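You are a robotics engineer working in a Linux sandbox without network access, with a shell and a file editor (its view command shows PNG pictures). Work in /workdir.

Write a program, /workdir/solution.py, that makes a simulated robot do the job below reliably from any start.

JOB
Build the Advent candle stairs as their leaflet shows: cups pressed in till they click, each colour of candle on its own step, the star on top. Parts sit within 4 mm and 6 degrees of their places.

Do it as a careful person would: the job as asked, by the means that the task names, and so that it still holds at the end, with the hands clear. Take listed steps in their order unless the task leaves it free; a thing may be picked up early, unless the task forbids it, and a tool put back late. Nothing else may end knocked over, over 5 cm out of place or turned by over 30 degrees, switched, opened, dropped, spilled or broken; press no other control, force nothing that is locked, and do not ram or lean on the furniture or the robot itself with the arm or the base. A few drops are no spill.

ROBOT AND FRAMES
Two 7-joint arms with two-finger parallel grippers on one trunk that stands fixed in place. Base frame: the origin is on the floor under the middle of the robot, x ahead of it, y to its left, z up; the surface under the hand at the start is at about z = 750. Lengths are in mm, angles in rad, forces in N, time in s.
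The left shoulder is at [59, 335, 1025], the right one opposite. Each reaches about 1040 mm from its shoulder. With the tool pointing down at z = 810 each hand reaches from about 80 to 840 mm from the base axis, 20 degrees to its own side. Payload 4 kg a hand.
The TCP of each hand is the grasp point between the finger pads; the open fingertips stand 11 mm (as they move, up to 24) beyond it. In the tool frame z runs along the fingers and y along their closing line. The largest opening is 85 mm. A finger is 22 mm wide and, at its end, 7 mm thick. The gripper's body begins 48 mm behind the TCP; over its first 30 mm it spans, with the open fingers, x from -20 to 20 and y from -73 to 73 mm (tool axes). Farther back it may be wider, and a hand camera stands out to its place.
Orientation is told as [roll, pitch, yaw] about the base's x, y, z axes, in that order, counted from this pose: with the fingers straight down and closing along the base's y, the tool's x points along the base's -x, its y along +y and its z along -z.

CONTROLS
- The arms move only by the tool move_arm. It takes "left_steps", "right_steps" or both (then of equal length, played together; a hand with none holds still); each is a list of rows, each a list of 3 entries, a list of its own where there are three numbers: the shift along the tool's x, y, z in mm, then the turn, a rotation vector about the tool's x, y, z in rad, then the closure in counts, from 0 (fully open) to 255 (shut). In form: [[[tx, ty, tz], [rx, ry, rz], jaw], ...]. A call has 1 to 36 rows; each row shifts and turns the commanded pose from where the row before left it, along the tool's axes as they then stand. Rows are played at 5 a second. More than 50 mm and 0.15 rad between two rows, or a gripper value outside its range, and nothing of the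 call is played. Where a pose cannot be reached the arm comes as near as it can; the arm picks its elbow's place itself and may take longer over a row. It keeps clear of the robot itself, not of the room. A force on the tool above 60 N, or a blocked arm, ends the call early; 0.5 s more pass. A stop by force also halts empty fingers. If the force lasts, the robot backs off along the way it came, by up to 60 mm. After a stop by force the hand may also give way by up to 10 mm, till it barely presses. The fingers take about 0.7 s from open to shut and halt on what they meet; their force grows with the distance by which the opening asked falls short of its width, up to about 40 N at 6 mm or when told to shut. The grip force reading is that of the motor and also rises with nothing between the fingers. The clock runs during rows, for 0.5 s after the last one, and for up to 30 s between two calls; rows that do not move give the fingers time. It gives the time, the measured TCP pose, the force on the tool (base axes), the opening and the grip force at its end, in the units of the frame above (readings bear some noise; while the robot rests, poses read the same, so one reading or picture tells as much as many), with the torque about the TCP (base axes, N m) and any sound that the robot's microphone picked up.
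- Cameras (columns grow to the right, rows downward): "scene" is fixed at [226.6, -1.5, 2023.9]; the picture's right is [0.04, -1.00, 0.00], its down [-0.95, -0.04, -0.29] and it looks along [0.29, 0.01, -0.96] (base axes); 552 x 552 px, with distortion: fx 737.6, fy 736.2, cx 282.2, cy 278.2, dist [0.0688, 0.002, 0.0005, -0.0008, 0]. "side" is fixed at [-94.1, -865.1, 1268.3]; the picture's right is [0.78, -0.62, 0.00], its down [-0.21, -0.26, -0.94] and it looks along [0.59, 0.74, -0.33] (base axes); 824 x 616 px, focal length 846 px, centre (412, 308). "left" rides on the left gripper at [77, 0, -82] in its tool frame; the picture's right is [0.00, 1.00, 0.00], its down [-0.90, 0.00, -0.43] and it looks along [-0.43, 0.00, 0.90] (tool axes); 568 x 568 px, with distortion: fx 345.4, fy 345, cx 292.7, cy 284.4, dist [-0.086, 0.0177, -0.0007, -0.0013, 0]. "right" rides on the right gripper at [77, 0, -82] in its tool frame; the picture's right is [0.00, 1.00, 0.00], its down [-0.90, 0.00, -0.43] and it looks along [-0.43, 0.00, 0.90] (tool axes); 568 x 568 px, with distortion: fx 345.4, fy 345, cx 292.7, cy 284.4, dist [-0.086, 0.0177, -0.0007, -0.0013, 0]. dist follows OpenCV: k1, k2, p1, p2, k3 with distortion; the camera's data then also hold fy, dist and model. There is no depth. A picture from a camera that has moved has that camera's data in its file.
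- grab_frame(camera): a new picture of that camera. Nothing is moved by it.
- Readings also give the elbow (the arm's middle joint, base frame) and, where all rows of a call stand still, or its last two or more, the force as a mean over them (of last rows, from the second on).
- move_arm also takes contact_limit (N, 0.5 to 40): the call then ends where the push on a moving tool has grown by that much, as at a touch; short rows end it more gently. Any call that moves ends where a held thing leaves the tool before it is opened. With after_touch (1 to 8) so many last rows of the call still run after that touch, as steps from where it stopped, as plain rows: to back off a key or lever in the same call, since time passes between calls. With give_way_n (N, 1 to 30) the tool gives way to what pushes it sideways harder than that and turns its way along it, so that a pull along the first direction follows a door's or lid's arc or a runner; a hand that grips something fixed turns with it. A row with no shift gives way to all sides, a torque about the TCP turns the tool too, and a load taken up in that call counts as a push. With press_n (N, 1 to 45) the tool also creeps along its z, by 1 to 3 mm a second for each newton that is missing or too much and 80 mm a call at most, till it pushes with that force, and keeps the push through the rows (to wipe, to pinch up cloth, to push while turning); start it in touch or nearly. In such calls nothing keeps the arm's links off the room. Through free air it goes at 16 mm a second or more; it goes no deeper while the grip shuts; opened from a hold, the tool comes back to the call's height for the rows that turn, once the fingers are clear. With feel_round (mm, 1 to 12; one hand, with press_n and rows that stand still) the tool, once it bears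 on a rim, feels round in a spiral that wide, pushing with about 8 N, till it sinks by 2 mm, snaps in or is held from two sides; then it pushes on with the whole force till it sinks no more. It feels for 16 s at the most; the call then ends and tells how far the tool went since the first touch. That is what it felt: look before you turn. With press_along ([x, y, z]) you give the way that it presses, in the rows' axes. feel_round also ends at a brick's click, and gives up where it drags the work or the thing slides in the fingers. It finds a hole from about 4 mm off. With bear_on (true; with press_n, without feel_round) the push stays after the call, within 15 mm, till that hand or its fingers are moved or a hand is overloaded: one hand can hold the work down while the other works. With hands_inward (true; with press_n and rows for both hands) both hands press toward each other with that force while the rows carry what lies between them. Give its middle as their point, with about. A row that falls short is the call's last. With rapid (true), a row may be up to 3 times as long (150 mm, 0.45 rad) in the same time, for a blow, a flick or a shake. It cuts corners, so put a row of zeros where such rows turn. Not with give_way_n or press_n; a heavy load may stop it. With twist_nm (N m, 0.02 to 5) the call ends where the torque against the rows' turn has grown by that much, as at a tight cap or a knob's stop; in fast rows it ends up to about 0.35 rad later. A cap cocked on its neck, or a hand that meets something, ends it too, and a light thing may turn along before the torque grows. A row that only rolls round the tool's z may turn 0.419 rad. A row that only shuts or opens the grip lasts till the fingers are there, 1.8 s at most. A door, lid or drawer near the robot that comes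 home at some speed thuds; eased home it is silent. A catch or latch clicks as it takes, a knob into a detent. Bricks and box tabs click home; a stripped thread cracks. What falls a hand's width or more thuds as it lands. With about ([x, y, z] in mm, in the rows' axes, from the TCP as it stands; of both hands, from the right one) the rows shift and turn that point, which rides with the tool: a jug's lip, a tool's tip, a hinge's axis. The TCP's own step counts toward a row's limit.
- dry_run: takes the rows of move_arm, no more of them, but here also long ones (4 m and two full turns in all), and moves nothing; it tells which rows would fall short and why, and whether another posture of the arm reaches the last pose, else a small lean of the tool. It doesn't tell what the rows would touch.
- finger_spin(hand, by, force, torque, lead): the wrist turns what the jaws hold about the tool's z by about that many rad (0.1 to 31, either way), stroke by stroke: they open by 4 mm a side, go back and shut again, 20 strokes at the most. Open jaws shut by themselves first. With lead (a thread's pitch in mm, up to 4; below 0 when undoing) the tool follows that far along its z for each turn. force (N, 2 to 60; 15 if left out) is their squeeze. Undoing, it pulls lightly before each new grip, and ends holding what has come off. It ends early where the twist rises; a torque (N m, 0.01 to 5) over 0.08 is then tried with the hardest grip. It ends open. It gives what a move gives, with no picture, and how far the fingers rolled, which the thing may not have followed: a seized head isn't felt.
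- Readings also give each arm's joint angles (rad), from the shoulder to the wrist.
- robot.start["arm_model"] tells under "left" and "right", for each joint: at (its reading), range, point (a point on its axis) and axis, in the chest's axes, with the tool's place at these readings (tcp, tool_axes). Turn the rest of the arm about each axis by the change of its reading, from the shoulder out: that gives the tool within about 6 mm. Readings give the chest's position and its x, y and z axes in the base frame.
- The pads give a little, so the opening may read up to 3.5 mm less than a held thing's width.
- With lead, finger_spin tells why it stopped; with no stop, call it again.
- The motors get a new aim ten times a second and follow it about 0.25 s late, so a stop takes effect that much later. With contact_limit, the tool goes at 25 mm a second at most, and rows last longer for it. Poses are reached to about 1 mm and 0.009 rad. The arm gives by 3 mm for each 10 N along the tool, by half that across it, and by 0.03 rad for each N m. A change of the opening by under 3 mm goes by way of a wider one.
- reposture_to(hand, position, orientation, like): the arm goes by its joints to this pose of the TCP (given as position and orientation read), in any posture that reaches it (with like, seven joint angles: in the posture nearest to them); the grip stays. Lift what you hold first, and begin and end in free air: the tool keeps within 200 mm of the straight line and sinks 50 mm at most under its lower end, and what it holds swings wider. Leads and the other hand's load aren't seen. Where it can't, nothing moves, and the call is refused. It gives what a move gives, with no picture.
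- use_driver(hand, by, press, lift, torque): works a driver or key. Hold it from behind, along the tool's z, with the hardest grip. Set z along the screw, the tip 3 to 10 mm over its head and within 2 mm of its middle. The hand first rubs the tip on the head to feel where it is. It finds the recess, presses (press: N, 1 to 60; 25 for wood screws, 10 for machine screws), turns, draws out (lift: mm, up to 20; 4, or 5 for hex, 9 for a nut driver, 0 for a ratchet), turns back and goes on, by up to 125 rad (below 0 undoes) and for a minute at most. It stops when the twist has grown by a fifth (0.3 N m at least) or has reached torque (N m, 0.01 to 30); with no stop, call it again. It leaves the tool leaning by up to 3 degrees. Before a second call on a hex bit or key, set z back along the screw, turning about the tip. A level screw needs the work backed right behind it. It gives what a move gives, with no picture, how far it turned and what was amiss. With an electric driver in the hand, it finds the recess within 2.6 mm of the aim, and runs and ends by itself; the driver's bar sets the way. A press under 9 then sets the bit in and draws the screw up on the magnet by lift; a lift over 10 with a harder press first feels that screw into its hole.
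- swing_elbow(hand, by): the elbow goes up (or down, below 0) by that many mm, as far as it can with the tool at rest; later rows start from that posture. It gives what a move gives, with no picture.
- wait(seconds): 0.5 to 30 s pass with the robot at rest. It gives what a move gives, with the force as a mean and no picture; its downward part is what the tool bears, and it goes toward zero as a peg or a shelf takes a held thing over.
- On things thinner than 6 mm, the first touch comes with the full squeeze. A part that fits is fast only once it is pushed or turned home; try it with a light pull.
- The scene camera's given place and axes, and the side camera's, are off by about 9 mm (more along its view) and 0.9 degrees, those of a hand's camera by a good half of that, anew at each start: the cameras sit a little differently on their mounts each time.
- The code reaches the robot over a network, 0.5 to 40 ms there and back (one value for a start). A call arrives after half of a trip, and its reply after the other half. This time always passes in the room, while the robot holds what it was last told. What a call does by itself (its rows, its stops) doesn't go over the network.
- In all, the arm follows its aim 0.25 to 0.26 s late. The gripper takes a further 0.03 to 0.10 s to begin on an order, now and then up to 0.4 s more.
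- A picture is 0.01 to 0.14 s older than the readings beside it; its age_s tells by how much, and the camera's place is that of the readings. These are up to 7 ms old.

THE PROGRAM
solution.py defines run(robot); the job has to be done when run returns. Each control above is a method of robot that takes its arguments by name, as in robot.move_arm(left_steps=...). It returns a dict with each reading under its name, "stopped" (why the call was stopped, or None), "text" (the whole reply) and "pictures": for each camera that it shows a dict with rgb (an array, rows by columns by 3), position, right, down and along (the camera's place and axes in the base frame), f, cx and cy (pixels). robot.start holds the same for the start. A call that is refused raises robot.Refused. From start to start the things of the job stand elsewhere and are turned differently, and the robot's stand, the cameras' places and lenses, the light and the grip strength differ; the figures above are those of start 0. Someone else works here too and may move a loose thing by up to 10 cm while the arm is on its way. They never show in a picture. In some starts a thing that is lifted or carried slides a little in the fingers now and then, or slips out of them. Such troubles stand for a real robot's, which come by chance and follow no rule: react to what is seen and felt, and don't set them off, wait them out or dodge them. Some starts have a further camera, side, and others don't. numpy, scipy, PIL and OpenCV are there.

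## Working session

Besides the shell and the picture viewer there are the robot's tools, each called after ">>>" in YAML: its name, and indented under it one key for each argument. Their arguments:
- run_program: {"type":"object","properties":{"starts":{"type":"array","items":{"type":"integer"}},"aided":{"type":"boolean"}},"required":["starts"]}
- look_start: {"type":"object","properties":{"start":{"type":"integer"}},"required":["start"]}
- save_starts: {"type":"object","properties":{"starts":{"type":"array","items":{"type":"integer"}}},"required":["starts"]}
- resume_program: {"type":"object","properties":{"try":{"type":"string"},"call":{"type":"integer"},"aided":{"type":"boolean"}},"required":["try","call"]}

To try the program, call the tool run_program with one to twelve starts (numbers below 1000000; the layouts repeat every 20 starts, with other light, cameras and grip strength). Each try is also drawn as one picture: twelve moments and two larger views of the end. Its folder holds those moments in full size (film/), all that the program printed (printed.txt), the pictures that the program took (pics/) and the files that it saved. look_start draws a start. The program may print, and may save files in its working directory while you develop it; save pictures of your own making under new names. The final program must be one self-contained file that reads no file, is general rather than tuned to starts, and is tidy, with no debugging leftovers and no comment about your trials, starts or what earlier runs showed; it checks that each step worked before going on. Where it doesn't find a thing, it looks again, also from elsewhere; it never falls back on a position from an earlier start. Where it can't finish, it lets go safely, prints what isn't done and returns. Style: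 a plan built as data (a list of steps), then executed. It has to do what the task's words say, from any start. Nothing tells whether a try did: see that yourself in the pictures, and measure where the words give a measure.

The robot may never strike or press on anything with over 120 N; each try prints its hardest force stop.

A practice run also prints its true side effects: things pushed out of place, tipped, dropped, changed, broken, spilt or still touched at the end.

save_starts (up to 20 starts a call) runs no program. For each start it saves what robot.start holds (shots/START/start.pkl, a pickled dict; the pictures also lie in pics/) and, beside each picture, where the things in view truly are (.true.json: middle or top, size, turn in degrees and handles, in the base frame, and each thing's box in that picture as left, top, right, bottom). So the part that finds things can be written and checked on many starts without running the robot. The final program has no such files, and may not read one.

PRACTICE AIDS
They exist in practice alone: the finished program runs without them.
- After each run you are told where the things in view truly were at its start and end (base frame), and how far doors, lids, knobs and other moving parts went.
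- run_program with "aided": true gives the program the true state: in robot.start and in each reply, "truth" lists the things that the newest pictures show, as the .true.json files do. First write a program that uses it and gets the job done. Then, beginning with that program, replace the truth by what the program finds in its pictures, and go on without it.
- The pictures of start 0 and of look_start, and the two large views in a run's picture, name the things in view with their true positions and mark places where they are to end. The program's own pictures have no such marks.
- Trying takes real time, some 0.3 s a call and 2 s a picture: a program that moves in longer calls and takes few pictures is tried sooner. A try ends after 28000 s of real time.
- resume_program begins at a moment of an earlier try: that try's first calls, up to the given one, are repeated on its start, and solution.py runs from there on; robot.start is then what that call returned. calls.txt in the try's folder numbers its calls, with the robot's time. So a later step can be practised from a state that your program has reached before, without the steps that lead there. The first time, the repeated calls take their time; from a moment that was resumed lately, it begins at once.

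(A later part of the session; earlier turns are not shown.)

>>> run_program:
  starts: [120,121,122,123,124,125,126,127,128,129,130,131]

```text
start 120: the program ran to its end; ended at 515 s after 322 calls; force stops 0; side effects: none; picture: runs/017_start120/film.png
truly, at the start (base frame, mm): stepped holder middle [611.0, -47.0, 786.0], turned -87.0 degrees; advent candle middle [581.0, 240.0, 808.0], turned 73.0 degrees; advent candle middle [674.0, -251.0, 808.0], turned 97.0 degrees; advent candle middle [528.0, 256.0, 808.0], turned 73.0 degrees; advent candle middle [633.0, 224.0, 808.0], turned 73.0 degrees; wooden star middle [594.0, -261.0, 808.0], turned -83.0 degrees; candle cup middle [659.0, 132.0, 768.0], turned -110.0 degrees; candle cup middle [431.0, 216.0, 768.0], turned -176.0 degrees; candle cup middle [399.0, -35.0, 768.0], turned -101.0 degrees; candle cup middle [464.0, -234.0, 768.0], turned -142.0 degrees; candle block middle [581.0, 240.0, 765.0], turned -107.0 degrees; star block middle [634.0, -256.0, 765.0], turned -83.0 degrees; red tape gun middle [558.0, 437.0, 779.0], turned 5.0 degrees; mould seal middle [590.0, -440.0, 770.0], turned 90.0 degrees; cup block middle [460.0, -30.0, 761.0], turned -90.0 degrees; seal rest middle [590.0, -440.0, 761.0], turned 90.0 degrees
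truly, at the end (base frame, mm): stepped holder middle [611.0, -47.0, 786.0], turned -87.0 degrees; advent candle middle [607.0, 49.0, 828.0], turned 78.0 degrees; advent candle middle [609.0, 1.0, 840.0], turned 108.0 degrees; advent candle middle [611.0, -47.0, 852.0], turned 90.0 degrees; advent candle middle [614.0, -95.0, 864.0], turned 63.0 degrees; wooden star middle [616.0, -143.0, 850.0], turned 93.0 degrees; candle cup middle [609.0, 1.0, 792.0], turned -118.0 degrees; candle cup middle [607.0, 49.0, 780.0], turned -176.0 degrees; candle cup middle [611.0, -47.0, 804.0], turned -24.0 degrees; candle cup middle [614.0, -95.0, 816.0], turned -138.0 degrees; upper mould half middle [470.0, -600.0, 774.0], turned 90.0 degrees; lower mould half middle [490.0, -480.0, 770.0], turned 90.0 degrees; brown carton back wall middle [540.0, 670.0, 761.0], turned to 178.0 degrees (shut 90.0, open 0.0); brown carton right wall middle [540.0, 640.0, 754.0], turned to 2.0 degrees (shut 90.0, open 0.0); wick pin middle [630.0, -729.0, 807.0], turned 90.0 degrees; red tape gun middle [558.0, 437.0, 779.0], turned 5.0 degrees
truly, parts that move: brown carton back wall turns from 90 (shut) to 0 (open) degrees: 178 at the start, 178 to 178 on the way, 178 at the end; brown carton right wall turns from 90 (shut) to 0 (open) degrees: 2 at the start, 2 to 2 on the way, 2 at the end; brown carton back bottom flap turns from 90 (shut) to 0 (open) degrees: 0 at the start, 0 to 0 on the way, 0 at the end; brown carton right bottom flap turns from 90 (shut) to 0 (open) degrees: -0 at the start, -0 to -0 on the way, -0 at the end; brown carton right top flap turns from 90 (shut) to 0 (open) degrees: -0 at the start, -0 to -0 on the way, -0 at the end; brown carton back top flap turns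 from 90 (shut) to 0 (open) degrees: 0 at the start, 0 to 0 on the way, 0 at the end
The candle stairs are built.

start 121: the program ran to its end; ended at 499 s after 317 calls; force stops 0; side effects: none; picture: runs/017_start121/film.png
truly, at the start (base frame, mm): stepped holder middle [618.0, 80.0, 786.0], turned 96.0 degrees; advent candle middle [493.0, 331.0, 808.0], turned 77.0 degrees; advent candle middle [618.0, -110.0, 808.0], turned 109.0 degrees; advent candle middle [439.0, 344.0, 808.0], turned 77.0 degrees; advent candle middle [546.0, 318.0, 808.0], turned 77.0 degrees; wooden star middle [542.0, -135.0, 808.0], turned -71.0 degrees; candle cup middle [372.0, -185.0, 768.0], turned -121.0 degrees; candle cup middle [344.0, 22.0, 768.0], turned -32.0 degrees; candle cup middle [512.0, 126.0, 768.0], turned -79.0 degrees; candle cup middle [538.0, -241.0, 768.0], turned 117.0 degrees; candle block middle [493.0, 331.0, 765.0], turned -103.0 degrees; star block middle [580.0, -122.0, 765.0], turned -71.0 degrees; cup block middle [410.0, 70.0, 761.0], turned -90.0 degrees; red tape gun middle [508.0, 537.0, 779.0], turned 5.0 degrees; mould seal middle [540.0, -340.0, 770.0], turned 90.0 degrees; seal rest middle [540.0, -340.0, 761.0], turned 90.0 degrees
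truly, at the end (base frame, mm): stepped holder middle [617.0, 80.0, 786.0], turned 96.0 degrees; advent candle middle [628.0, -15.0, 828.0], turned 81.0 degrees; advent candle middle [622.0, 33.0, 840.0], turned 126.0 degrees; advent candle middle [617.0, 80.0, 852.0], turned 81.0 degrees; advent candle middle [613.0, 128.0, 864.0], turned 66.0 degrees; wooden star middle [608.0, 176.0, 850.0], turned -84.0 degrees; candle cup middle [622.0, 32.0, 792.0], turned 170.0 degrees; candle cup middle [617.0, 80.0, 804.0], turned -101.0 degrees; candle cup middle [613.0, 128.0, 816.0], turned -104.0 degrees; candle cup middle [627.0, -15.0, 780.0], turned 138.0 degrees; wick pin middle [580.0, -629.0, 807.0], turned 90.0 degrees; upper mould half middle [420.0, -500.0, 774.0], turned 90.0 degrees; red tape gun middle [508.0, 537.0, 779.0], turned 5.0 degrees; pin block middle [580.0, -630.0, 767.0], turned -90.0 degrees; lower mould half middle [440.0, -380.0, 770.0], turned 90.0 degrees; candle block middle [493.0, 331.0, 765.0], turned -103.0 degrees
truly, parts that move: brown carton right bottom flap turns from 90 (shut) to 0 (open) degrees: -0 at the start, -0 to -0 on the way, -0 at the end; brown carton back bottom flap turns from 90 (shut) to 0 (open) degrees: 0 at the start, 0 to 0 on the way, 0 at the end; brown carton right wall turns from 90 (shut) to 0 (open) degrees: 2 at the start, 2 to 2 on the way, 2 at the end
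The candle stairs are built.

start 122: the program ran to its end; ended at 503 s after 316 calls; force stops 0; side effects: none; picture: runs/017_start122/film.png
truly, at the start (base frame, mm): stepped holder middle [531.0, -183.0, 786.0], turned -90.0 degrees; advent candle middle [381.0, 122.0, 808.0], turned 84.0 degrees; advent candle middle [397.0, -259.0, 808.0], turned 114.0 degrees; advent candle middle [326.0, 128.0, 808.0], turned 84.0 degrees; advent candle middle [436.0, 117.0, 808.0], turned 84.0 degrees; wooden star middle [324.0, -291.0, 808.0], turned -66.0 degrees; candle cup middle [452.0, -95.0, 768.0], turned 46.0 degrees; candle cup middle [465.0, -3.0, 768.0], turned 130.0 degrees; candle cup middle [244.0, -2.0, 768.0], turned -59.0 degrees; candle cup middle [417.0, -166.0, 768.0], turned -35.0 degrees; candle stairs leaflet middle [695.0, -5.0, 883.0], turned -85.0 degrees; mould seal middle [440.0, -490.0, 770.0], turned 90.0 degrees; candle block middle [381.0, 122.0, 765.0], turned -96.0 degrees; seal rest middle [440.0, -490.0, 761.0], turned 90.0 degrees; star block middle [361.0, -275.0, 765.0], turned -66.0 degrees; lower mould half middle [340.0, -530.0, 770.0], turned 90.0 degrees
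truly, at the end (base frame, mm): stepped holder middle [531.0, -183.0, 786.0], turned -90.0 degrees; advent candle middle [532.0, -88.0, 828.0], turned 75.0 degrees; advent candle middle [532.0, -136.0, 840.0], turned 120.0 degrees; advent candle middle [531.0, -183.0, 852.0], turned 90.0 degrees; advent candle middle [531.0, -232.0, 864.0], turned 90.0 degrees; wooden star middle [531.0, -279.0, 850.0], turned 90.0 degrees; candle cup middle [531.0, -183.0, 804.0], turned 45.0 degrees; candle cup middle [532.0, -87.0, 780.0], turned 128.0 degrees; candle cup middle [531.0, -135.0, 792.0], turned -120.0 degrees; candle cup middle [531.0, -231.0, 816.0], turned -32.0 degrees; lower mould half middle [340.0, -530.0, 770.0], turned 90.0 degrees; upper mould half middle [320.0, -650.0, 774.0], turned 90.0 degrees; brown carton back wall middle [390.0, 620.0, 761.0], turned to 178.0 degrees (shut 90.0, open 0.0); brown carton back bottom flap middle [306.0, 620.0, 761.0], turned to 0.0 degrees (shut 90.0, open 0.0); brown carton right wall middle [390.0, 590.0, 754.0], turned to 2.0 degrees (shut 90.0, open 0.0); wick pin middle [480.0, -779.0, 807.0], turned 90.0 degrees
truly, parts that move: brown carton back wall turns from 90 (shut) to 0 (open) degrees: 178 at the start, 178 to 178 on the way, 178 at the end; brown carton back bottom flap turns from 90 (shut) to 0 (open) degrees: 0 at the start, 0 to 0 on the way, 0 at the end; brown carton right wall turns from 90 (shut) to 0 (open) degrees: 2 at the start, 2 to 2 on the way, 2 at the end; brown carton right bottom flap turns from 90 (shut) to 0 (open) degrees: -0 at the start, -0 to -0 on the way, -0 at the end; brown carton back top flap turns from 90 (shut) to 0 (open) degrees: 0 at the start, 0 to 0 on the way,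 0 at the end; brown carton right top flap turns from 90 (shut) to 0 (open) degrees: -0 at the start, -0 to -0 on the way, -0 at the end
The candle stairs are built.

start 123: the program ran to its end; ended at 517 s after 333 calls; force stops 0; side effects: none; picture: runs/017_start123/film.png
truly, at the start (base frame, mm): stepped holder middle [483.0, 88.0, 786.0], turned -84.0 degrees; advent candle middle [367.0, 273.0, 808.0], turned 98.0 degrees; advent candle middle [484.0, -127.0, 808.0], turned 96.0 degrees; advent candle middle [313.0, 265.0, 808.0], turned 98.0 degrees; advent candle middle [421.0, 281.0, 808.0], turned 98.0 degrees; wooden star middle [404.0, -135.0, 808.0], turned -84.0 degrees; candle cup middle [290.0, 135.0, 768.0], turned -20.0 degrees; candle cup middle [466.0, -261.0, 768.0], turned -25.0 degrees; candle cup middle [584.0, -66.0, 768.0], turned 171.0 degrees; candle cup middle [569.0, 73.0, 768.0], turned -15.0 degrees; candle block middle [367.0, 273.0, 765.0], turned -82.0 degrees; star block middle [444.0, -131.0, 765.0], turned -84.0 degrees; cup block middle [360.0, 70.0, 761.0], turned -90.0 degrees; red tape gun middle [459.0, 537.0, 779.0], turned 5.0 degrees; mould seal middle [490.0, -340.0, 770.0], turned 90.0 degrees; seal rest middle [490.0, -340.0, 761.0], turned 90.0 degrees
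truly, at the end (base frame, mm): stepped holder middle [481.0, 88.0, 786.0], turned -83.0 degrees; advent candle middle [469.0, 183.0, 828.0], turned 97.0 degrees; advent candle middle [475.0, 135.0, 840.0], turned 97.0 degrees; advent candle middle [481.0, 87.0, 852.0], turned 157.0 degrees; advent candle middle [487.0, 40.0, 864.0], turned 97.0 degrees; wooden star middle [493.0, -8.0, 850.0], turned 97.0 degrees; candle cup middle [470.0, 183.0, 780.0], turned -26.0 degrees; candle cup middle [487.0, 40.0, 816.0], turned -17.0 degrees; candle cup middle [481.0, 88.0, 804.0], turned 160.0 degrees; candle cup middle [476.0, 135.0, 792.0], turned -84.0 degrees; wick pin middle [529.0, -629.0, 807.0], turned 90.0 degrees; upper mould half middle [370.0, -500.0, 774.0], turned 90.0 degrees; red tape gun middle [459.0, 537.0, 779.0], turned 5.0 degrees; pin block middle [530.0, -630.0, 767.0], turned -90.0 degrees; lower mould half middle [390.0, -380.0, 770.0], turned 90.0 degrees; mould seal middle [490.0, -340.0, 770.0], turned 90.0 degrees
truly, parts that move: brown carton right wall turns from 90 (shut) to 0 (open) degrees: 2 at the start, 2 to 2 on the way, 2 at the end; brown carton back wall turns from 90 (shut) to 0 (open) degrees: 178 at the start, 178 to 178 on the way, 178 at the end
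The candle stairs are built.

start 124: the program ran to its end; ended at 510 s after 315 calls; force stops 0; side effects: none; picture: runs/017_start124/film.png
truly, at the start (base frame, mm): stepped holder middle [524.0, -3.0, 786.0], turned -118.0 degrees; advent candle middle [350.0, 186.0, 808.0], turned 90.0 degrees; advent candle middle [587.0, -271.0, 808.0], turned 123.0 degrees; advent candle middle [295.0, 186.0, 808.0], turned 90.0 degrees; advent candle middle [405.0, 186.0, 808.0], turned 90.0 degrees; wooden star middle [520.0, -315.0, 808.0], turned -57.0 degrees; candle cup middle [460.0, 299.0, 768.0], turned -54.0 degrees; candle cup middle [304.0, -299.0, 768.0], turned 118.0 degrees; candle cup middle [294.0, -69.0, 768.0], turned -44.0 degrees; candle cup middle [341.0, -221.0, 768.0], turned 170.0 degrees; candle block middle [350.0, 186.0, 765.0], turned -90.0 degrees; cup block middle [360.0, -30.0, 761.0], turned -90.0 degrees; red tape gun middle [458.0, 437.0, 779.0], turned 5.0 degrees; star block middle [554.0, -293.0, 765.0], turned -57.0 degrees; candle stairs leaflet middle [775.0, 7.0, 883.0], turned -85.0 degrees; mould seal middle [490.0, -440.0, 770.0], turned 90.0 degrees
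truly, at the end (base frame, mm): stepped holder middle [525.0, -4.0, 786.0], turned -118.0 degrees; advent candle middle [571.0, 81.0, 828.0], turned 92.0 degrees; advent candle middle [548.0, 39.0, 840.0], turned 121.0 degrees; advent candle middle [525.0, -4.0, 852.0], turned 76.0 degrees; advent candle middle [501.0, -46.0, 864.0], turned 92.0 degrees; wooden star middle [479.0, -88.0, 850.0], turned -118.0 degrees; candle cup middle [570.0, 81.0, 780.0], turned -52.0 degrees; candle cup middle [502.0, -46.0, 816.0], turned 30.0 degrees; candle cup middle [547.0, 39.0, 792.0], turned 18.0 degrees; candle cup middle [525.0, -4.0, 804.0], turned 171.0 degrees; upper mould half middle [370.0, -600.0, 774.0], turned 90.0 degrees; wick pin middle [530.0, -729.0, 807.0], turned 90.0 degrees; brown carton back bottom flap middle [356.0, 670.0, 761.0], turned to 0.0 degrees (shut 90.0, open 0.0); lower mould half middle [390.0, -480.0, 770.0], turned 90.0 degrees; red tape gun middle [458.0, 437.0, 779.0], turned 5.0 degrees; mould seal middle [490.0, -440.0, 770.0], turned 90.0 degrees
truly, parts that move: brown carton back bottom flap turns from 90 (shut) to 0 (open) degrees: 0 at the start, 0 to 0 on the way, 0 at the end; brown carton back wall turns from 90 (shut) to 0 (open) degrees: 178 at the start, 178 to 178 on the way, 178 at the end; brown carton right wall turns from 90 (shut) to 0 (open) degrees: 2 at the start, 2 to 2 on the way, 2 at the end; brown carton right top flap turns from 90 (shut) to 0 (open) degrees: -0 at the start, -0 to -0 on the way, -0 at the end; brown carton back top flap turns from 90 (shut) to 0 (open) degrees: 0 at the start, 0 to 0 on the way, 0 at the end
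The candle stairs are built.

start 125: the program ran to its end; ended at 483 s after 325 calls; force stops 0; side effects: none; picture: runs/017_start125/film.png
truly, at the start (base frame, mm): stepped holder middle [472.0, 111.0, 786.0], turned -103.0 degrees; advent candle middle [437.0, 322.0, 808.0], turned 114.0 degrees; advent candle middle [489.0, -157.0, 808.0], turned 117.0 degrees; advent candle middle [387.0, 299.0, 808.0], turned 114.0 degrees; advent candle middle [487.0, 344.0, 808.0], turned 114.0 degrees; wooden star middle [418.0, -193.0, 808.0], turned -63.0 degrees; candle cup middle [361.0, -21.0, 768.0], turned 32.0 degrees; candle cup middle [293.0, -121.0, 768.0], turned -43.0 degrees; candle cup middle [451.0, -62.0, 768.0], turned 159.0 degrees; candle cup middle [379.0, 188.0, 768.0], turned -98.0 degrees; star block middle [454.0, -175.0, 765.0], turned -63.0 degrees; candle block middle [437.0, 322.0, 765.0], turned -66.0 degrees; candle stairs leaflet middle [673.0, 96.0, 883.0], turned -87.0 degrees; cup block middle [310.0, 70.0, 761.0], turned -90.0 degrees; mould seal middle [440.0, -340.0, 770.0], turned 90.0 degrees; seal rest middle [440.0, -340.0, 761.0], turned 90.0 degrees
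truly, at the end (base frame, mm): stepped holder middle [472.0, 111.0, 786.0], turned -103.0 degrees; advent candle middle [493.0, 204.0, 828.0], turned 107.0 degrees; advent candle middle [483.0, 157.0, 840.0], turned 122.0 degrees; advent candle middle [472.0, 111.0, 852.0], turned 97.0 degrees; advent candle middle [461.0, 64.0, 864.0], turned 96.0 degrees; wooden star middle [450.0, 17.0, 850.0], turned -103.0 degrees; candle cup middle [483.0, 158.0, 792.0], turned 94.0 degrees; candle cup middle [461.0, 64.0, 816.0], turned -42.0 degrees; candle cup middle [472.0, 111.0, 804.0], turned 165.0 degrees; candle cup middle [494.0, 204.0, 780.0], turned -77.0 degrees; wick pin middle [479.0, -629.0, 807.0], turned 90.0 degrees; red tape gun middle [409.0, 537.0, 779.0], turned 5.0 degrees; upper mould half middle [320.0, -500.0, 774.0], turned 90.0 degrees; pin block middle [480.0, -630.0, 767.0], turned -90.0 degrees; lower mould half middle [340.0, -380.0, 770.0], turned 90.0 degrees; mould seal middle [440.0, -340.0, 770.0], turned 90.0 degrees
truly, parts that move: brown carton right top flap turns from 90 (shut) to 0 (open) degrees: -0 at the start, -0 to -0 on the way, -0 at the end; brown carton right wall turns from 90 (shut) to 0 (open) degrees: 2 at the start, 2 to 2 on the way, 2 at the end; brown carton right bottom flap turns from 90 (shut) to 0 (open) degrees: -0 at the start, -0 to -0 on the way, -0 at the end
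The candle stairs are built.

start 126: the program ran to its end; ended at 496 s after 316 calls; force stops 0; side effects: none; picture: runs/017_start126/film.png
truly, at the start (base frame, mm): stepped holder middle [477.0, -14.0, 786.0], turned -93.0 degrees; advent candle middle [380.0, 221.0, 808.0], turned 72.0 degrees; advent candle middle [458.0, -296.0, 808.0], turned 71.0 degrees; advent candle middle [328.0, 238.0, 808.0], turned 72.0 degrees; advent candle middle [433.0, 204.0, 808.0], turned 72.0 degrees; wooden star middle [382.0, -270.0, 808.0], turned -109.0 degrees; candle cup middle [267.0, -186.0, 768.0], turned -91.0 degrees; candle cup middle [388.0, 124.0, 768.0], turned 142.0 degrees; candle cup middle [396.0, -13.0, 768.0], turned 99.0 degrees; candle cup middle [496.0, -190.0, 768.0], turned -175.0 degrees; star block middle [420.0, -283.0, 765.0], turned -109.0 degrees; candle block middle [380.0, 221.0, 765.0], turned -108.0 degrees; cup block middle [310.0, -30.0, 761.0], turned -90.0 degrees; mould seal middle [440.0, -440.0, 770.0], turned 90.0 degrees; candle stairs leaflet middle [713.0, -13.0, 883.0], turned -100.0 degrees; seal rest middle [440.0, -440.0, 761.0], turned 90.0 degrees
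truly, at the end (base frame, mm): stepped holder middle [476.0, -14.0, 786.0], turned -93.0 degrees; advent candle middle [481.0, 81.0, 828.0], turned 72.0 degrees; advent candle middle [478.0, 34.0, 840.0], turned 72.0 degrees; advent candle middle [476.0, -14.0, 852.0], turned 87.0 degrees; advent candle middle [474.0, -63.0, 864.0], turned 72.0 degrees; wooden star middle [471.0, -110.0, 850.0], turned -93.0 degrees; candle cup middle [474.0, -62.0, 816.0], turned -79.0 degrees; candle cup middle [480.0, 82.0, 780.0], turned 139.0 degrees; candle cup middle [478.0, 34.0, 792.0], turned 65.0 degrees; candle cup middle [476.0, -14.0, 804.0], turned -179.0 degrees; wick pin middle [479.0, -729.0, 807.0], turned 90.0 degrees; upper mould half middle [320.0, -600.0, 774.0], turned 90.0 degrees; lower mould half middle [340.0, -480.0, 770.0], turned 90.0 degrees; red tape gun middle [409.0, 437.0, 779.0], turned 5.0 degrees; mould seal middle [440.0, -440.0, 770.0], turned 90.0 degrees; pin block middle [480.0, -730.0, 767.0], turned -90.0 degrees
truly, parts that move: brown carton right top flap turns from 90 (shut) to 0 (open) degrees: -0 at the start, -0 to -0 on the way, -0 at the end; brown carton back top flap turns from 90 (shut) to 0 (open) degrees: 0 at the start, 0 to 0 on the way, 0 at the end; brown carton back wall turns from 90 (shut) to 0 (open) degrees: 178 at the start, 178 to 178 on the way, 178 at the end; brown carton right wall turns from 90 (shut) to 0 (open) degrees: 2 at the start, 2 to 2 on the way, 2 at the end
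The candle stairs are built.

start 127: the program ran to its end; ended at 509 s after 325 calls; force stops 0; side effects: none; picture: runs/017_start127/film.png
truly, at the start (base frame, mm): stepped holder middle [501.0, -59.0, 786.0], turned -79.0 degrees; advent candle middle [395.0, 159.0, 808.0], turned 112.0 degrees; advent candle middle [494.0, -275.0, 808.0], turned 95.0 degrees; advent candle middle [345.0, 138.0, 808.0], turned 112.0 degrees; advent candle middle [446.0, 180.0, 808.0], turned 112.0 degrees; wooden star middle [414.0, -282.0, 808.0], turned -85.0 degrees; candle cup middle [321.0, 298.0, 768.0], turned -105.0 degrees; candle cup middle [556.0, 228.0, 768.0], turned 174.0 degrees; candle cup middle [279.0, -207.0, 768.0], turned -64.0 degrees; candle cup middle [330.0, -311.0, 768.0], turned -52.0 degrees; candle block middle [395.0, 159.0, 765.0], turned -68.0 degrees; red tape gun middle [409.0, 437.0, 779.0], turned 5.0 degrees; star block middle [454.0, -278.0, 765.0], turned -85.0 degrees; candle stairs leaflet middle [725.0, -46.0, 883.0], turned -105.0 degrees; cup block middle [310.0, -30.0, 761.0], turned -90.0 degrees; mould seal middle [440.0, -440.0, 770.0], turned 90.0 degrees
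truly, at the end (base frame, mm): stepped holder middle [501.0, -59.0, 786.0], turned -79.0 degrees; advent candle middle [482.0, 36.0, 828.0], turned 100.0 degrees; advent candle middle [492.0, -12.0, 840.0], turned 102.0 degrees; advent candle middle [501.0, -59.0, 852.0], turned 116.0 degrees; advent candle middle [509.0, -106.0, 864.0], turned 116.0 degrees; wooden star middle [519.0, -153.0, 850.0], turned -79.0 degrees; candle cup middle [482.0, 36.0, 780.0], turned -19.0 degrees; candle cup middle [491.0, -11.0, 792.0], turned 163.0 degrees; candle cup middle [501.0, -59.0, 804.0], turned -157.0 degrees; candle cup middle [510.0, -106.0, 816.0], turned -120.0 degrees; wick pin middle [479.0, -729.0, 807.0], turned 90.0 degrees; upper mould half middle [320.0, -600.0, 774.0], turned 90.0 degrees; lower mould half middle [340.0, -480.0, 770.0], turned 90.0 degrees; brown carton back wall middle [390.0, 670.0, 761.0], turned to 178.0 degrees (shut 90.0, open 0.0); red tape gun middle [409.0, 437.0, 779.0], turned 5.0 degrees; brown carton right top flap middle [470.0, 640.0, 754.0], turned to -0.0 degrees (shut 90.0, open 0.0)
truly, parts that move: brown carton back wall turns from 90 (shut) to 0 (open) degrees: 178 at the start, 178 to 178 on the way, 178 at the end; brown carton right top flap turns from 90 (shut) to 0 (open) degrees: -0 at the start, -0 to -0 on the way, -0 at the end; brown carton back top flap turns from 90 (shut) to 0 (open) degrees: 0 at the start, 0 to 0 on the way, 0 at the end
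The candle stairs are built.

start 128: the program ran to its end; ended at 528 s after 329 calls; force stops 0; side effects: none; picture: runs/017_start128/film.png
truly, at the start (base frame, mm): stepped holder middle [603.0, 45.0, 786.0], turned -71.0 degrees; advent candle middle [614.0, 310.0, 808.0], turned 69.0 degrees; advent candle middle [593.0, -162.0, 808.0], turned 99.0 degrees; advent candle middle [563.0, 330.0, 808.0], turned 69.0 degrees; advent candle middle [665.0, 290.0, 808.0], turned 69.0 degrees; wooden star middle [514.0, -175.0, 808.0], turned -81.0 degrees; candle cup middle [438.0, 315.0, 768.0], turned 109.0 degrees; candle cup middle [490.0, 82.0, 768.0], turned 45.0 degrees; candle cup middle [447.0, 216.0, 768.0], turned -172.0 degrees; candle cup middle [386.0, 247.0, 768.0], turned 177.0 degrees; star block middle [553.0, -169.0, 765.0], turned -81.0 degrees; cup block middle [410.0, 70.0, 761.0], turned -90.0 degrees; candle block middle [614.0, 310.0, 765.0], turned -111.0 degrees; red tape gun middle [508.0, 537.0, 779.0], turned 5.0 degrees; mould seal middle [540.0, -340.0, 770.0], turned 90.0 degrees; seal rest middle [540.0, -340.0, 761.0], turned 90.0 degrees
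truly, at the end (base frame, mm): stepped holder middle [602.0, 45.0, 786.0], turned -71.0 degrees; advent candle middle [570.0, 135.0, 828.0], turned 65.0 degrees; advent candle middle [586.0, 89.0, 840.0], turned 125.0 degrees; advent candle middle [602.0, 44.0, 852.0], turned 64.0 degrees; advent candle middle [618.0, -1.0, 864.0], turned 64.0 degrees; wooden star middle [634.0, -46.0, 850.0], turned -71.0 degrees; candle cup middle [570.0, 135.0, 780.0], turned 115.0 degrees; candle cup middle [618.0, -1.0, 816.0], turned 49.0 degrees; candle cup middle [602.0, 45.0, 804.0], turned -167.0 degrees; candle cup middle [586.0, 90.0, 792.0], turned -177.0 degrees; wick pin middle [580.0, -629.0, 807.0], turned 90.0 degrees; upper mould half middle [420.0, -500.0, 774.0], turned 90.0 degrees; red tape gun middle [508.0, 537.0, 779.0], turned 5.0 degrees; brown carton right bottom flap middle [410.0, 740.0, 754.0], turned to -0.0 degrees (shut 90.0, open 0.0); brown carton back bottom flap middle [406.0, 770.0, 761.0], turned to 0.0 degrees (shut 90.0, open 0.0); pin block middle [580.0, -630.0, 767.0], turned -90.0 degrees
truly, parts that move: brown carton right bottom flap turns from 90 (shut) to 0 (open) degrees: -0 at the start, -0 to -0 on the way, -0 at the end; brown carton back bottom flap turns from 90 (shut) to 0 (open) degrees: 0 at the start, 0 to 0 on the way, 0 at the end; brown carton right wall turns from 90 (shut) to 0 (open) degrees: 2 at the start, 2 to 2 on the way, 2 at the end; brown carton back wall turns from 90 (shut) to 0 (open) degrees: 178 at the start, 178 to 178 on the way, 178 at the end; brown carton back top flap turns from 90 (shut) to 0 (open) degrees: 0 at the start, 0 to 0 on the way, 0 at the end; brown carton right top flap turns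 from 90 (shut) to 0 (open) degrees: -0 at the start, -0 to -0 on the way, -0 at the end
The candle stairs are built.

start 129: the program ran to its end; ended at 498 s after 317 calls; force stops 0; side effects: none; picture: runs/017_start129/film.png
truly, at the start (base frame, mm): stepped holder middle [470.0, -30.0, 786.0], turned -90.0 degrees; advent candle middle [473.0, 149.0, 808.0], turned 84.0 degrees; advent candle middle [414.0, -275.0, 808.0], turned 85.0 degrees; advent candle middle [418.0, 155.0, 808.0], turned 84.0 degrees; advent candle middle [528.0, 144.0, 808.0], turned 84.0 degrees; wooden star middle [334.0, -268.0, 808.0], turned -95.0 degrees; candle cup middle [330.0, -182.0, 768.0], turned -98.0 degrees; candle cup middle [541.0, -41.0, 768.0], turned 88.0 degrees; candle cup middle [382.0, 39.0, 768.0], turned -25.0 degrees; candle cup middle [272.0, 143.0, 768.0], turned -171.0 degrees; candle block middle [473.0, 149.0, 765.0], turned -96.0 degrees; star block middle [374.0, -271.0, 765.0], turned -95.0 degrees; candle stairs leaflet middle [690.0, -50.0, 883.0], turned -87.0 degrees; mould seal middle [440.0, -440.0, 770.0], turned 90.0 degrees; seal rest middle [440.0, -440.0, 761.0], turned 90.0 degrees; lower mould half middle [340.0, -480.0, 770.0], turned 90.0 degrees
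truly, at the end (base frame, mm): stepped holder middle [470.0, -30.0, 786.0], turned -90.0 degrees; advent candle middle [470.0, 66.0, 828.0], turned 90.0 degrees; advent candle middle [470.0, 18.0, 840.0], turned 90.0 degrees; advent candle middle [470.0, -30.0, 852.0], turned 90.0 degrees; advent candle middle [470.0, -78.0, 864.0], turned 75.0 degrees; wooden star middle [470.0, -126.0, 850.0], turned -90.0 degrees; candle cup middle [470.0, -78.0, 816.0], turned -97.0 degrees; candle cup middle [470.0, -30.0, 804.0], turned 12.0 degrees; candle cup middle [470.0, 18.0, 792.0], turned -24.0 degrees; candle cup middle [470.0, 66.0, 780.0], turned -168.0 degrees; wick pin middle [480.0, -729.0, 807.0], turned 90.0 degrees; upper mould half middle [320.0, -600.0, 774.0], turned 90.0 degrees; brown carton back wall middle [390.0, 670.0, 761.0], turned to 178.0 degrees (shut 90.0, open 0.0); brown carton back bottom flap middle [306.0, 670.0, 761.0], turned to 0.0 degrees (shut 90.0, open 0.0); lower mould half middle [340.0, -480.0, 770.0], turned 90.0 degrees; red tape gun middle [408.0, 437.0, 779.0], turned 5.0 degrees
truly, parts that move: brown carton back wall turns from 90 (shut) to 0 (open) degrees: 178 at the start, 178 to 178 on the way, 178 at the end; brown carton back bottom flap turns from 90 (shut) to 0 (open) degrees: 0 at the start, 0 to 0 on the way, 0 at the end; brown carton right top flap turns from 90 (shut) to 0 (open) degrees: -0 at the start, -0 to -0 on the way, -0 at the end; brown carton back top flap turns from 90 (shut) to 0 (open) degrees: 0 at the start, 0 to 0 on the way, 0 at the end
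The candle stairs are built.

start 130: the program ran to its end; ended at 480 s after 308 calls; force stops 0; side effects: none; picture: runs/017_start130/film.png
truly, at the start (base frame, mm): stepped holder middle [539.0, 126.0, 786.0], turned 96.0 degrees; advent candle middle [579.0, 319.0, 808.0], turned 79.0 degrees; advent candle middle [501.0, -85.0, 808.0], turned 96.0 degrees; advent candle middle [525.0, 329.0, 808.0], turned 79.0 degrees; advent candle middle [633.0, 309.0, 808.0], turned 79.0 degrees; wooden star middle [421.0, -94.0, 808.0], turned -84.0 degrees; candle cup middle [398.0, 301.0, 768.0], turned 43.0 degrees; candle cup middle [672.0, 19.0, 768.0], turned 100.0 degrees; candle cup middle [576.0, 461.0, 768.0], turned -160.0 degrees; candle cup middle [343.0, 174.0, 768.0], turned 78.0 degrees; star block middle [461.0, -90.0, 765.0], turned -84.0 degrees; red tape gun middle [509.0, 587.0, 779.0], turned 5.0 degrees; cup block middle [410.0, 120.0, 761.0], turned -90.0 degrees; candle block middle [579.0, 319.0, 765.0], turned -101.0 degrees; brown carton right wall middle [490.0, 790.0, 754.0], turned to 2.0 degrees (shut 90.0, open 0.0); brown carton right bottom flap middle [410.0, 790.0, 754.0], turned to -0.0 degrees (shut 90.0, open 0.0)
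truly, at the end (base frame, mm): stepped holder middle [539.0, 126.0, 786.0], turned 96.0 degrees; advent candle middle [548.0, 30.0, 828.0], turned 81.0 degrees; advent candle middle [543.0, 78.0, 840.0], turned 96.0 degrees; advent candle middle [539.0, 127.0, 852.0], turned 81.0 degrees; advent candle middle [534.0, 174.0, 864.0], turned 81.0 degrees; wooden star middle [529.0, 222.0, 850.0], turned -84.0 degrees; candle cup middle [539.0, 126.0, 804.0], turned 49.0 degrees; candle cup middle [549.0, 31.0, 780.0], turned 92.0 degrees; candle cup middle [534.0, 174.0, 816.0], turned -155.0 degrees; candle cup middle [544.0, 79.0, 792.0], turned 159.0 degrees; wick pin middle [579.0, -579.0, 807.0], turned 90.0 degrees; red tape gun middle [509.0, 587.0, 779.0], turned 5.0 degrees; upper mould half middle [420.0, -450.0, 774.0], turned 90.0 degrees; pin block middle [580.0, -580.0, 767.0], turned -90.0 degrees; brown carton back wall middle [490.0, 820.0, 761.0], turned to 178.0 degrees (shut 90.0, open 0.0); lower mould half middle [440.0, -330.0, 770.0], turned 90.0 degrees
truly, parts that move: brown carton right wall turns from 90 (shut) to 0 (open) degrees: 2 at the start, 2 to 2 on the way, 2 at the end; brown carton right bottom flap turns from 90 (shut) to 0 (open) degrees: -0 at the start, -0 to -0 on the way, -0 at the end; brown carton back bottom flap turns from 90 (shut) to 0 (open) degrees: 0 at the start, 0 to 0 on the way, 0 at the end; brown carton back wall turns from 90 (shut) to 0 (open) degrees: 178 at the start, 178 to 178 on the way, 178 at the end; brown carton back top flap turns from 90 (shut) to 0 (open) degrees: 0 at the start, 0 to 0 on the way, 0 at the end; brown carton right top flap turns from 90 (shut) to 0 (open) degrees: -0 at the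 start, -0 to -0 on the way, -0 at the end
The candle stairs are built.

start 131: the program ran to its end; ended at 529 s after 328 calls; force stops 0; side effects: none; picture: runs/017_start131/film.png
truly, at the start (base frame, mm): stepped holder middle [542.0, -15.0, 786.0], turned 105.0 degrees; advent candle middle [435.0, 221.0, 808.0], turned 77.0 degrees; advent candle middle [467.0, -247.0, 808.0], turned 105.0 degrees; advent candle middle [382.0, 233.0, 808.0], turned 77.0 degrees; advent candle middle [489.0, 208.0, 808.0], turned 77.0 degrees; wooden star middle [390.0, -268.0, 808.0], turned -75.0 degrees; candle cup middle [362.0, 105.0, 766.0], turned -129.0 degrees; candle cup middle [300.0, 11.0, 768.0], turned -67.0 degrees; candle cup middle [433.0, -17.0, 768.0], turned 168.0 degrees; candle cup middle [564.0, -222.0, 768.0], turned -128.0 degrees; candle block middle [435.0, 221.0, 765.0], turned -103.0 degrees; star block middle [429.0, -257.0, 765.0], turned -75.0 degrees; red tape gun middle [458.0, 437.0, 779.0], turned 5.0 degrees; cup block middle [360.0, -30.0, 761.0], turned -90.0 degrees; mould seal middle [490.0, -440.0, 770.0], turned 90.0 degrees; seal rest middle [490.0, -440.0, 761.0], turned 90.0 degrees
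truly, at the end (base frame, mm): stepped holder middle [541.0, -15.0, 786.0], turned 104.0 degrees; advent candle middle [565.0, -108.0, 828.0], turned 30.0 degrees; advent candle middle [554.0, -62.0, 840.0], turned 104.0 degrees; advent candle middle [541.0, -15.0, 852.0], turned 74.0 degrees; advent candle middle [530.0, 30.0, 864.0], turned 74.0 degrees; wooden star middle [517.0, 78.0, 850.0], turned -76.0 degrees; candle cup middle [529.0, 31.0, 816.0], turned 57.0 degrees; candle cup middle [541.0, -15.0, 804.0], turned -134.0 degrees; candle cup middle [553.0, -62.0, 792.0], turned 166.0 degrees; candle cup middle [565.0, -108.0, 780.0], turned -133.0 degrees; upper mould half middle [370.0, -600.0, 774.0], turned 90.0 degrees; wick pin middle [530.0, -729.0, 807.0], turned 90.0 degrees; brown carton back bottom flap middle [356.0, 670.0, 761.0], turned to 0.0 degrees (shut 90.0, open 0.0); brown carton right bottom flap middle [360.0, 640.0, 754.0], turned to -0.0 degrees (shut 90.0, open 0.0); lower mould half middle [390.0, -480.0, 770.0], turned 90.0 degrees; brown carton back wall middle [440.0, 670.0, 761.0], turned to 178.0 degrees (shut 90.0, open 0.0)
truly, parts that move: brown carton back bottom flap turns from 90 (shut) to 0 (open) degrees: 0 at the start, 0 to 0 on the way, 0 at the end; brown carton right bottom flap turns from 90 (shut) to 0 (open) degrees: -0 at the start, -0 to -0 on the way, -0 at the end; brown carton back wall turns from 90 (shut) to 0 (open) degrees: 178 at the start, 178 to 178 on the way, 178 at the end; brown carton right wall turns from 90 (shut) to 0 (open) degrees: 2 at the start, 2 to 2 on the way, 2 at the end
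The candle stairs are built.
```

View /workdir/runs/017_start131/film.png

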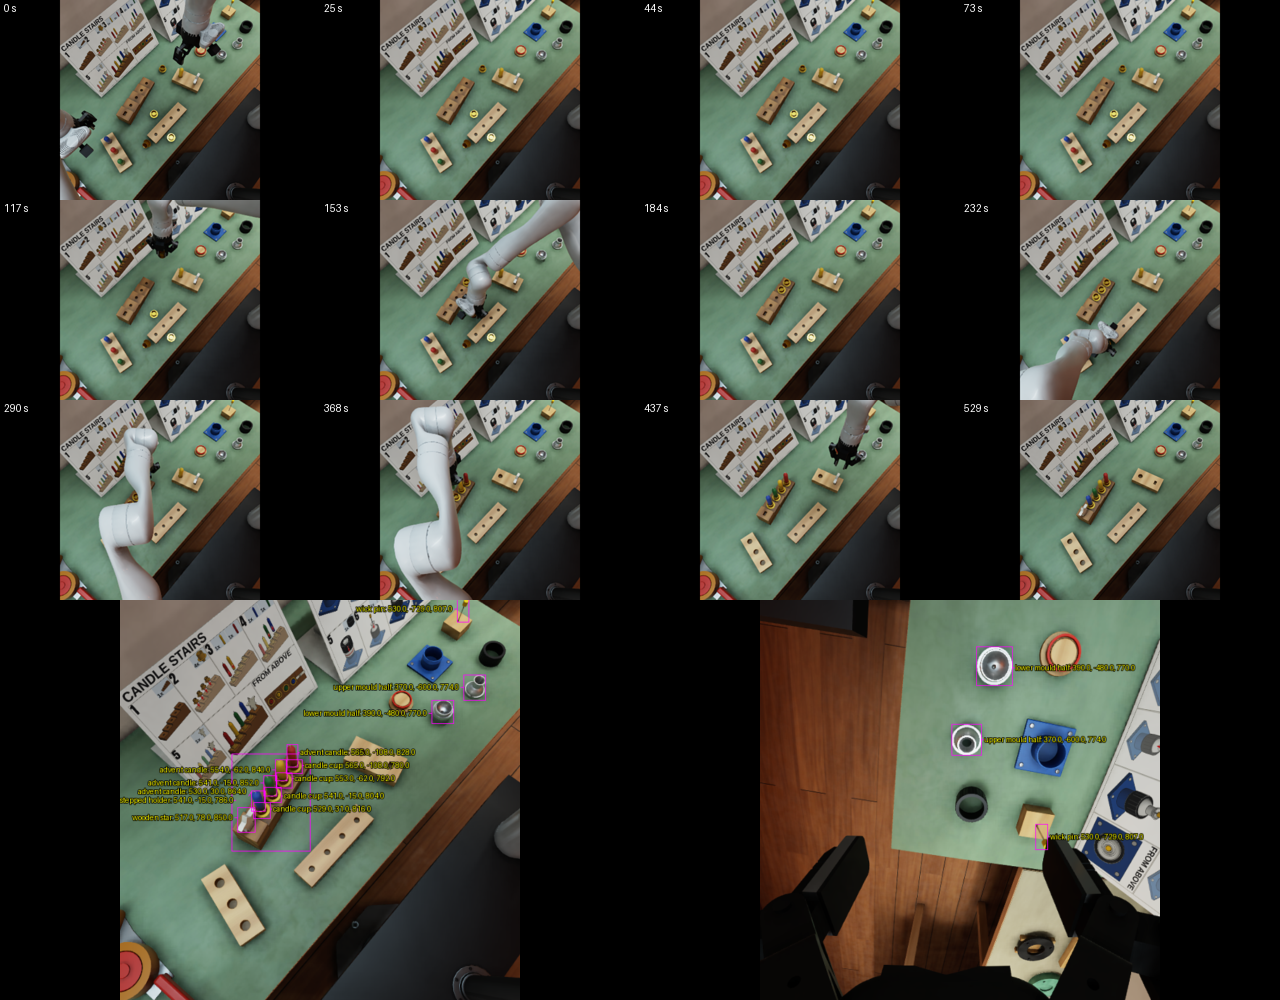

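```bash
cd /workdir; ls runs/017_start131 runs/017_start131/film; tail -5 runs/017_start131/calls.txt | cut -c1-200; du -sh runs; df -h . | tail -1
```

```text
runs/017_start131:
calls.txt
film
film.png
pics
printed.txt
solution.py

runs/017_start131/film:
00_0s.png
01_25s.png
02_44s.png
03_73s.png
04_117s.png
05_153s.png
06_184s.png
07_232s.png
08_290s.png
09_368s.png
10_437s.png
11_529s.png
324 522.2 s dry_run
325 524.7 s move_arm
326 524.8 s grab_frame
327 524.8 s dry_run
328 528.5 s move_arm
8.3G	runs
/dev/vda        252G  9.9G   72G  13% /
```

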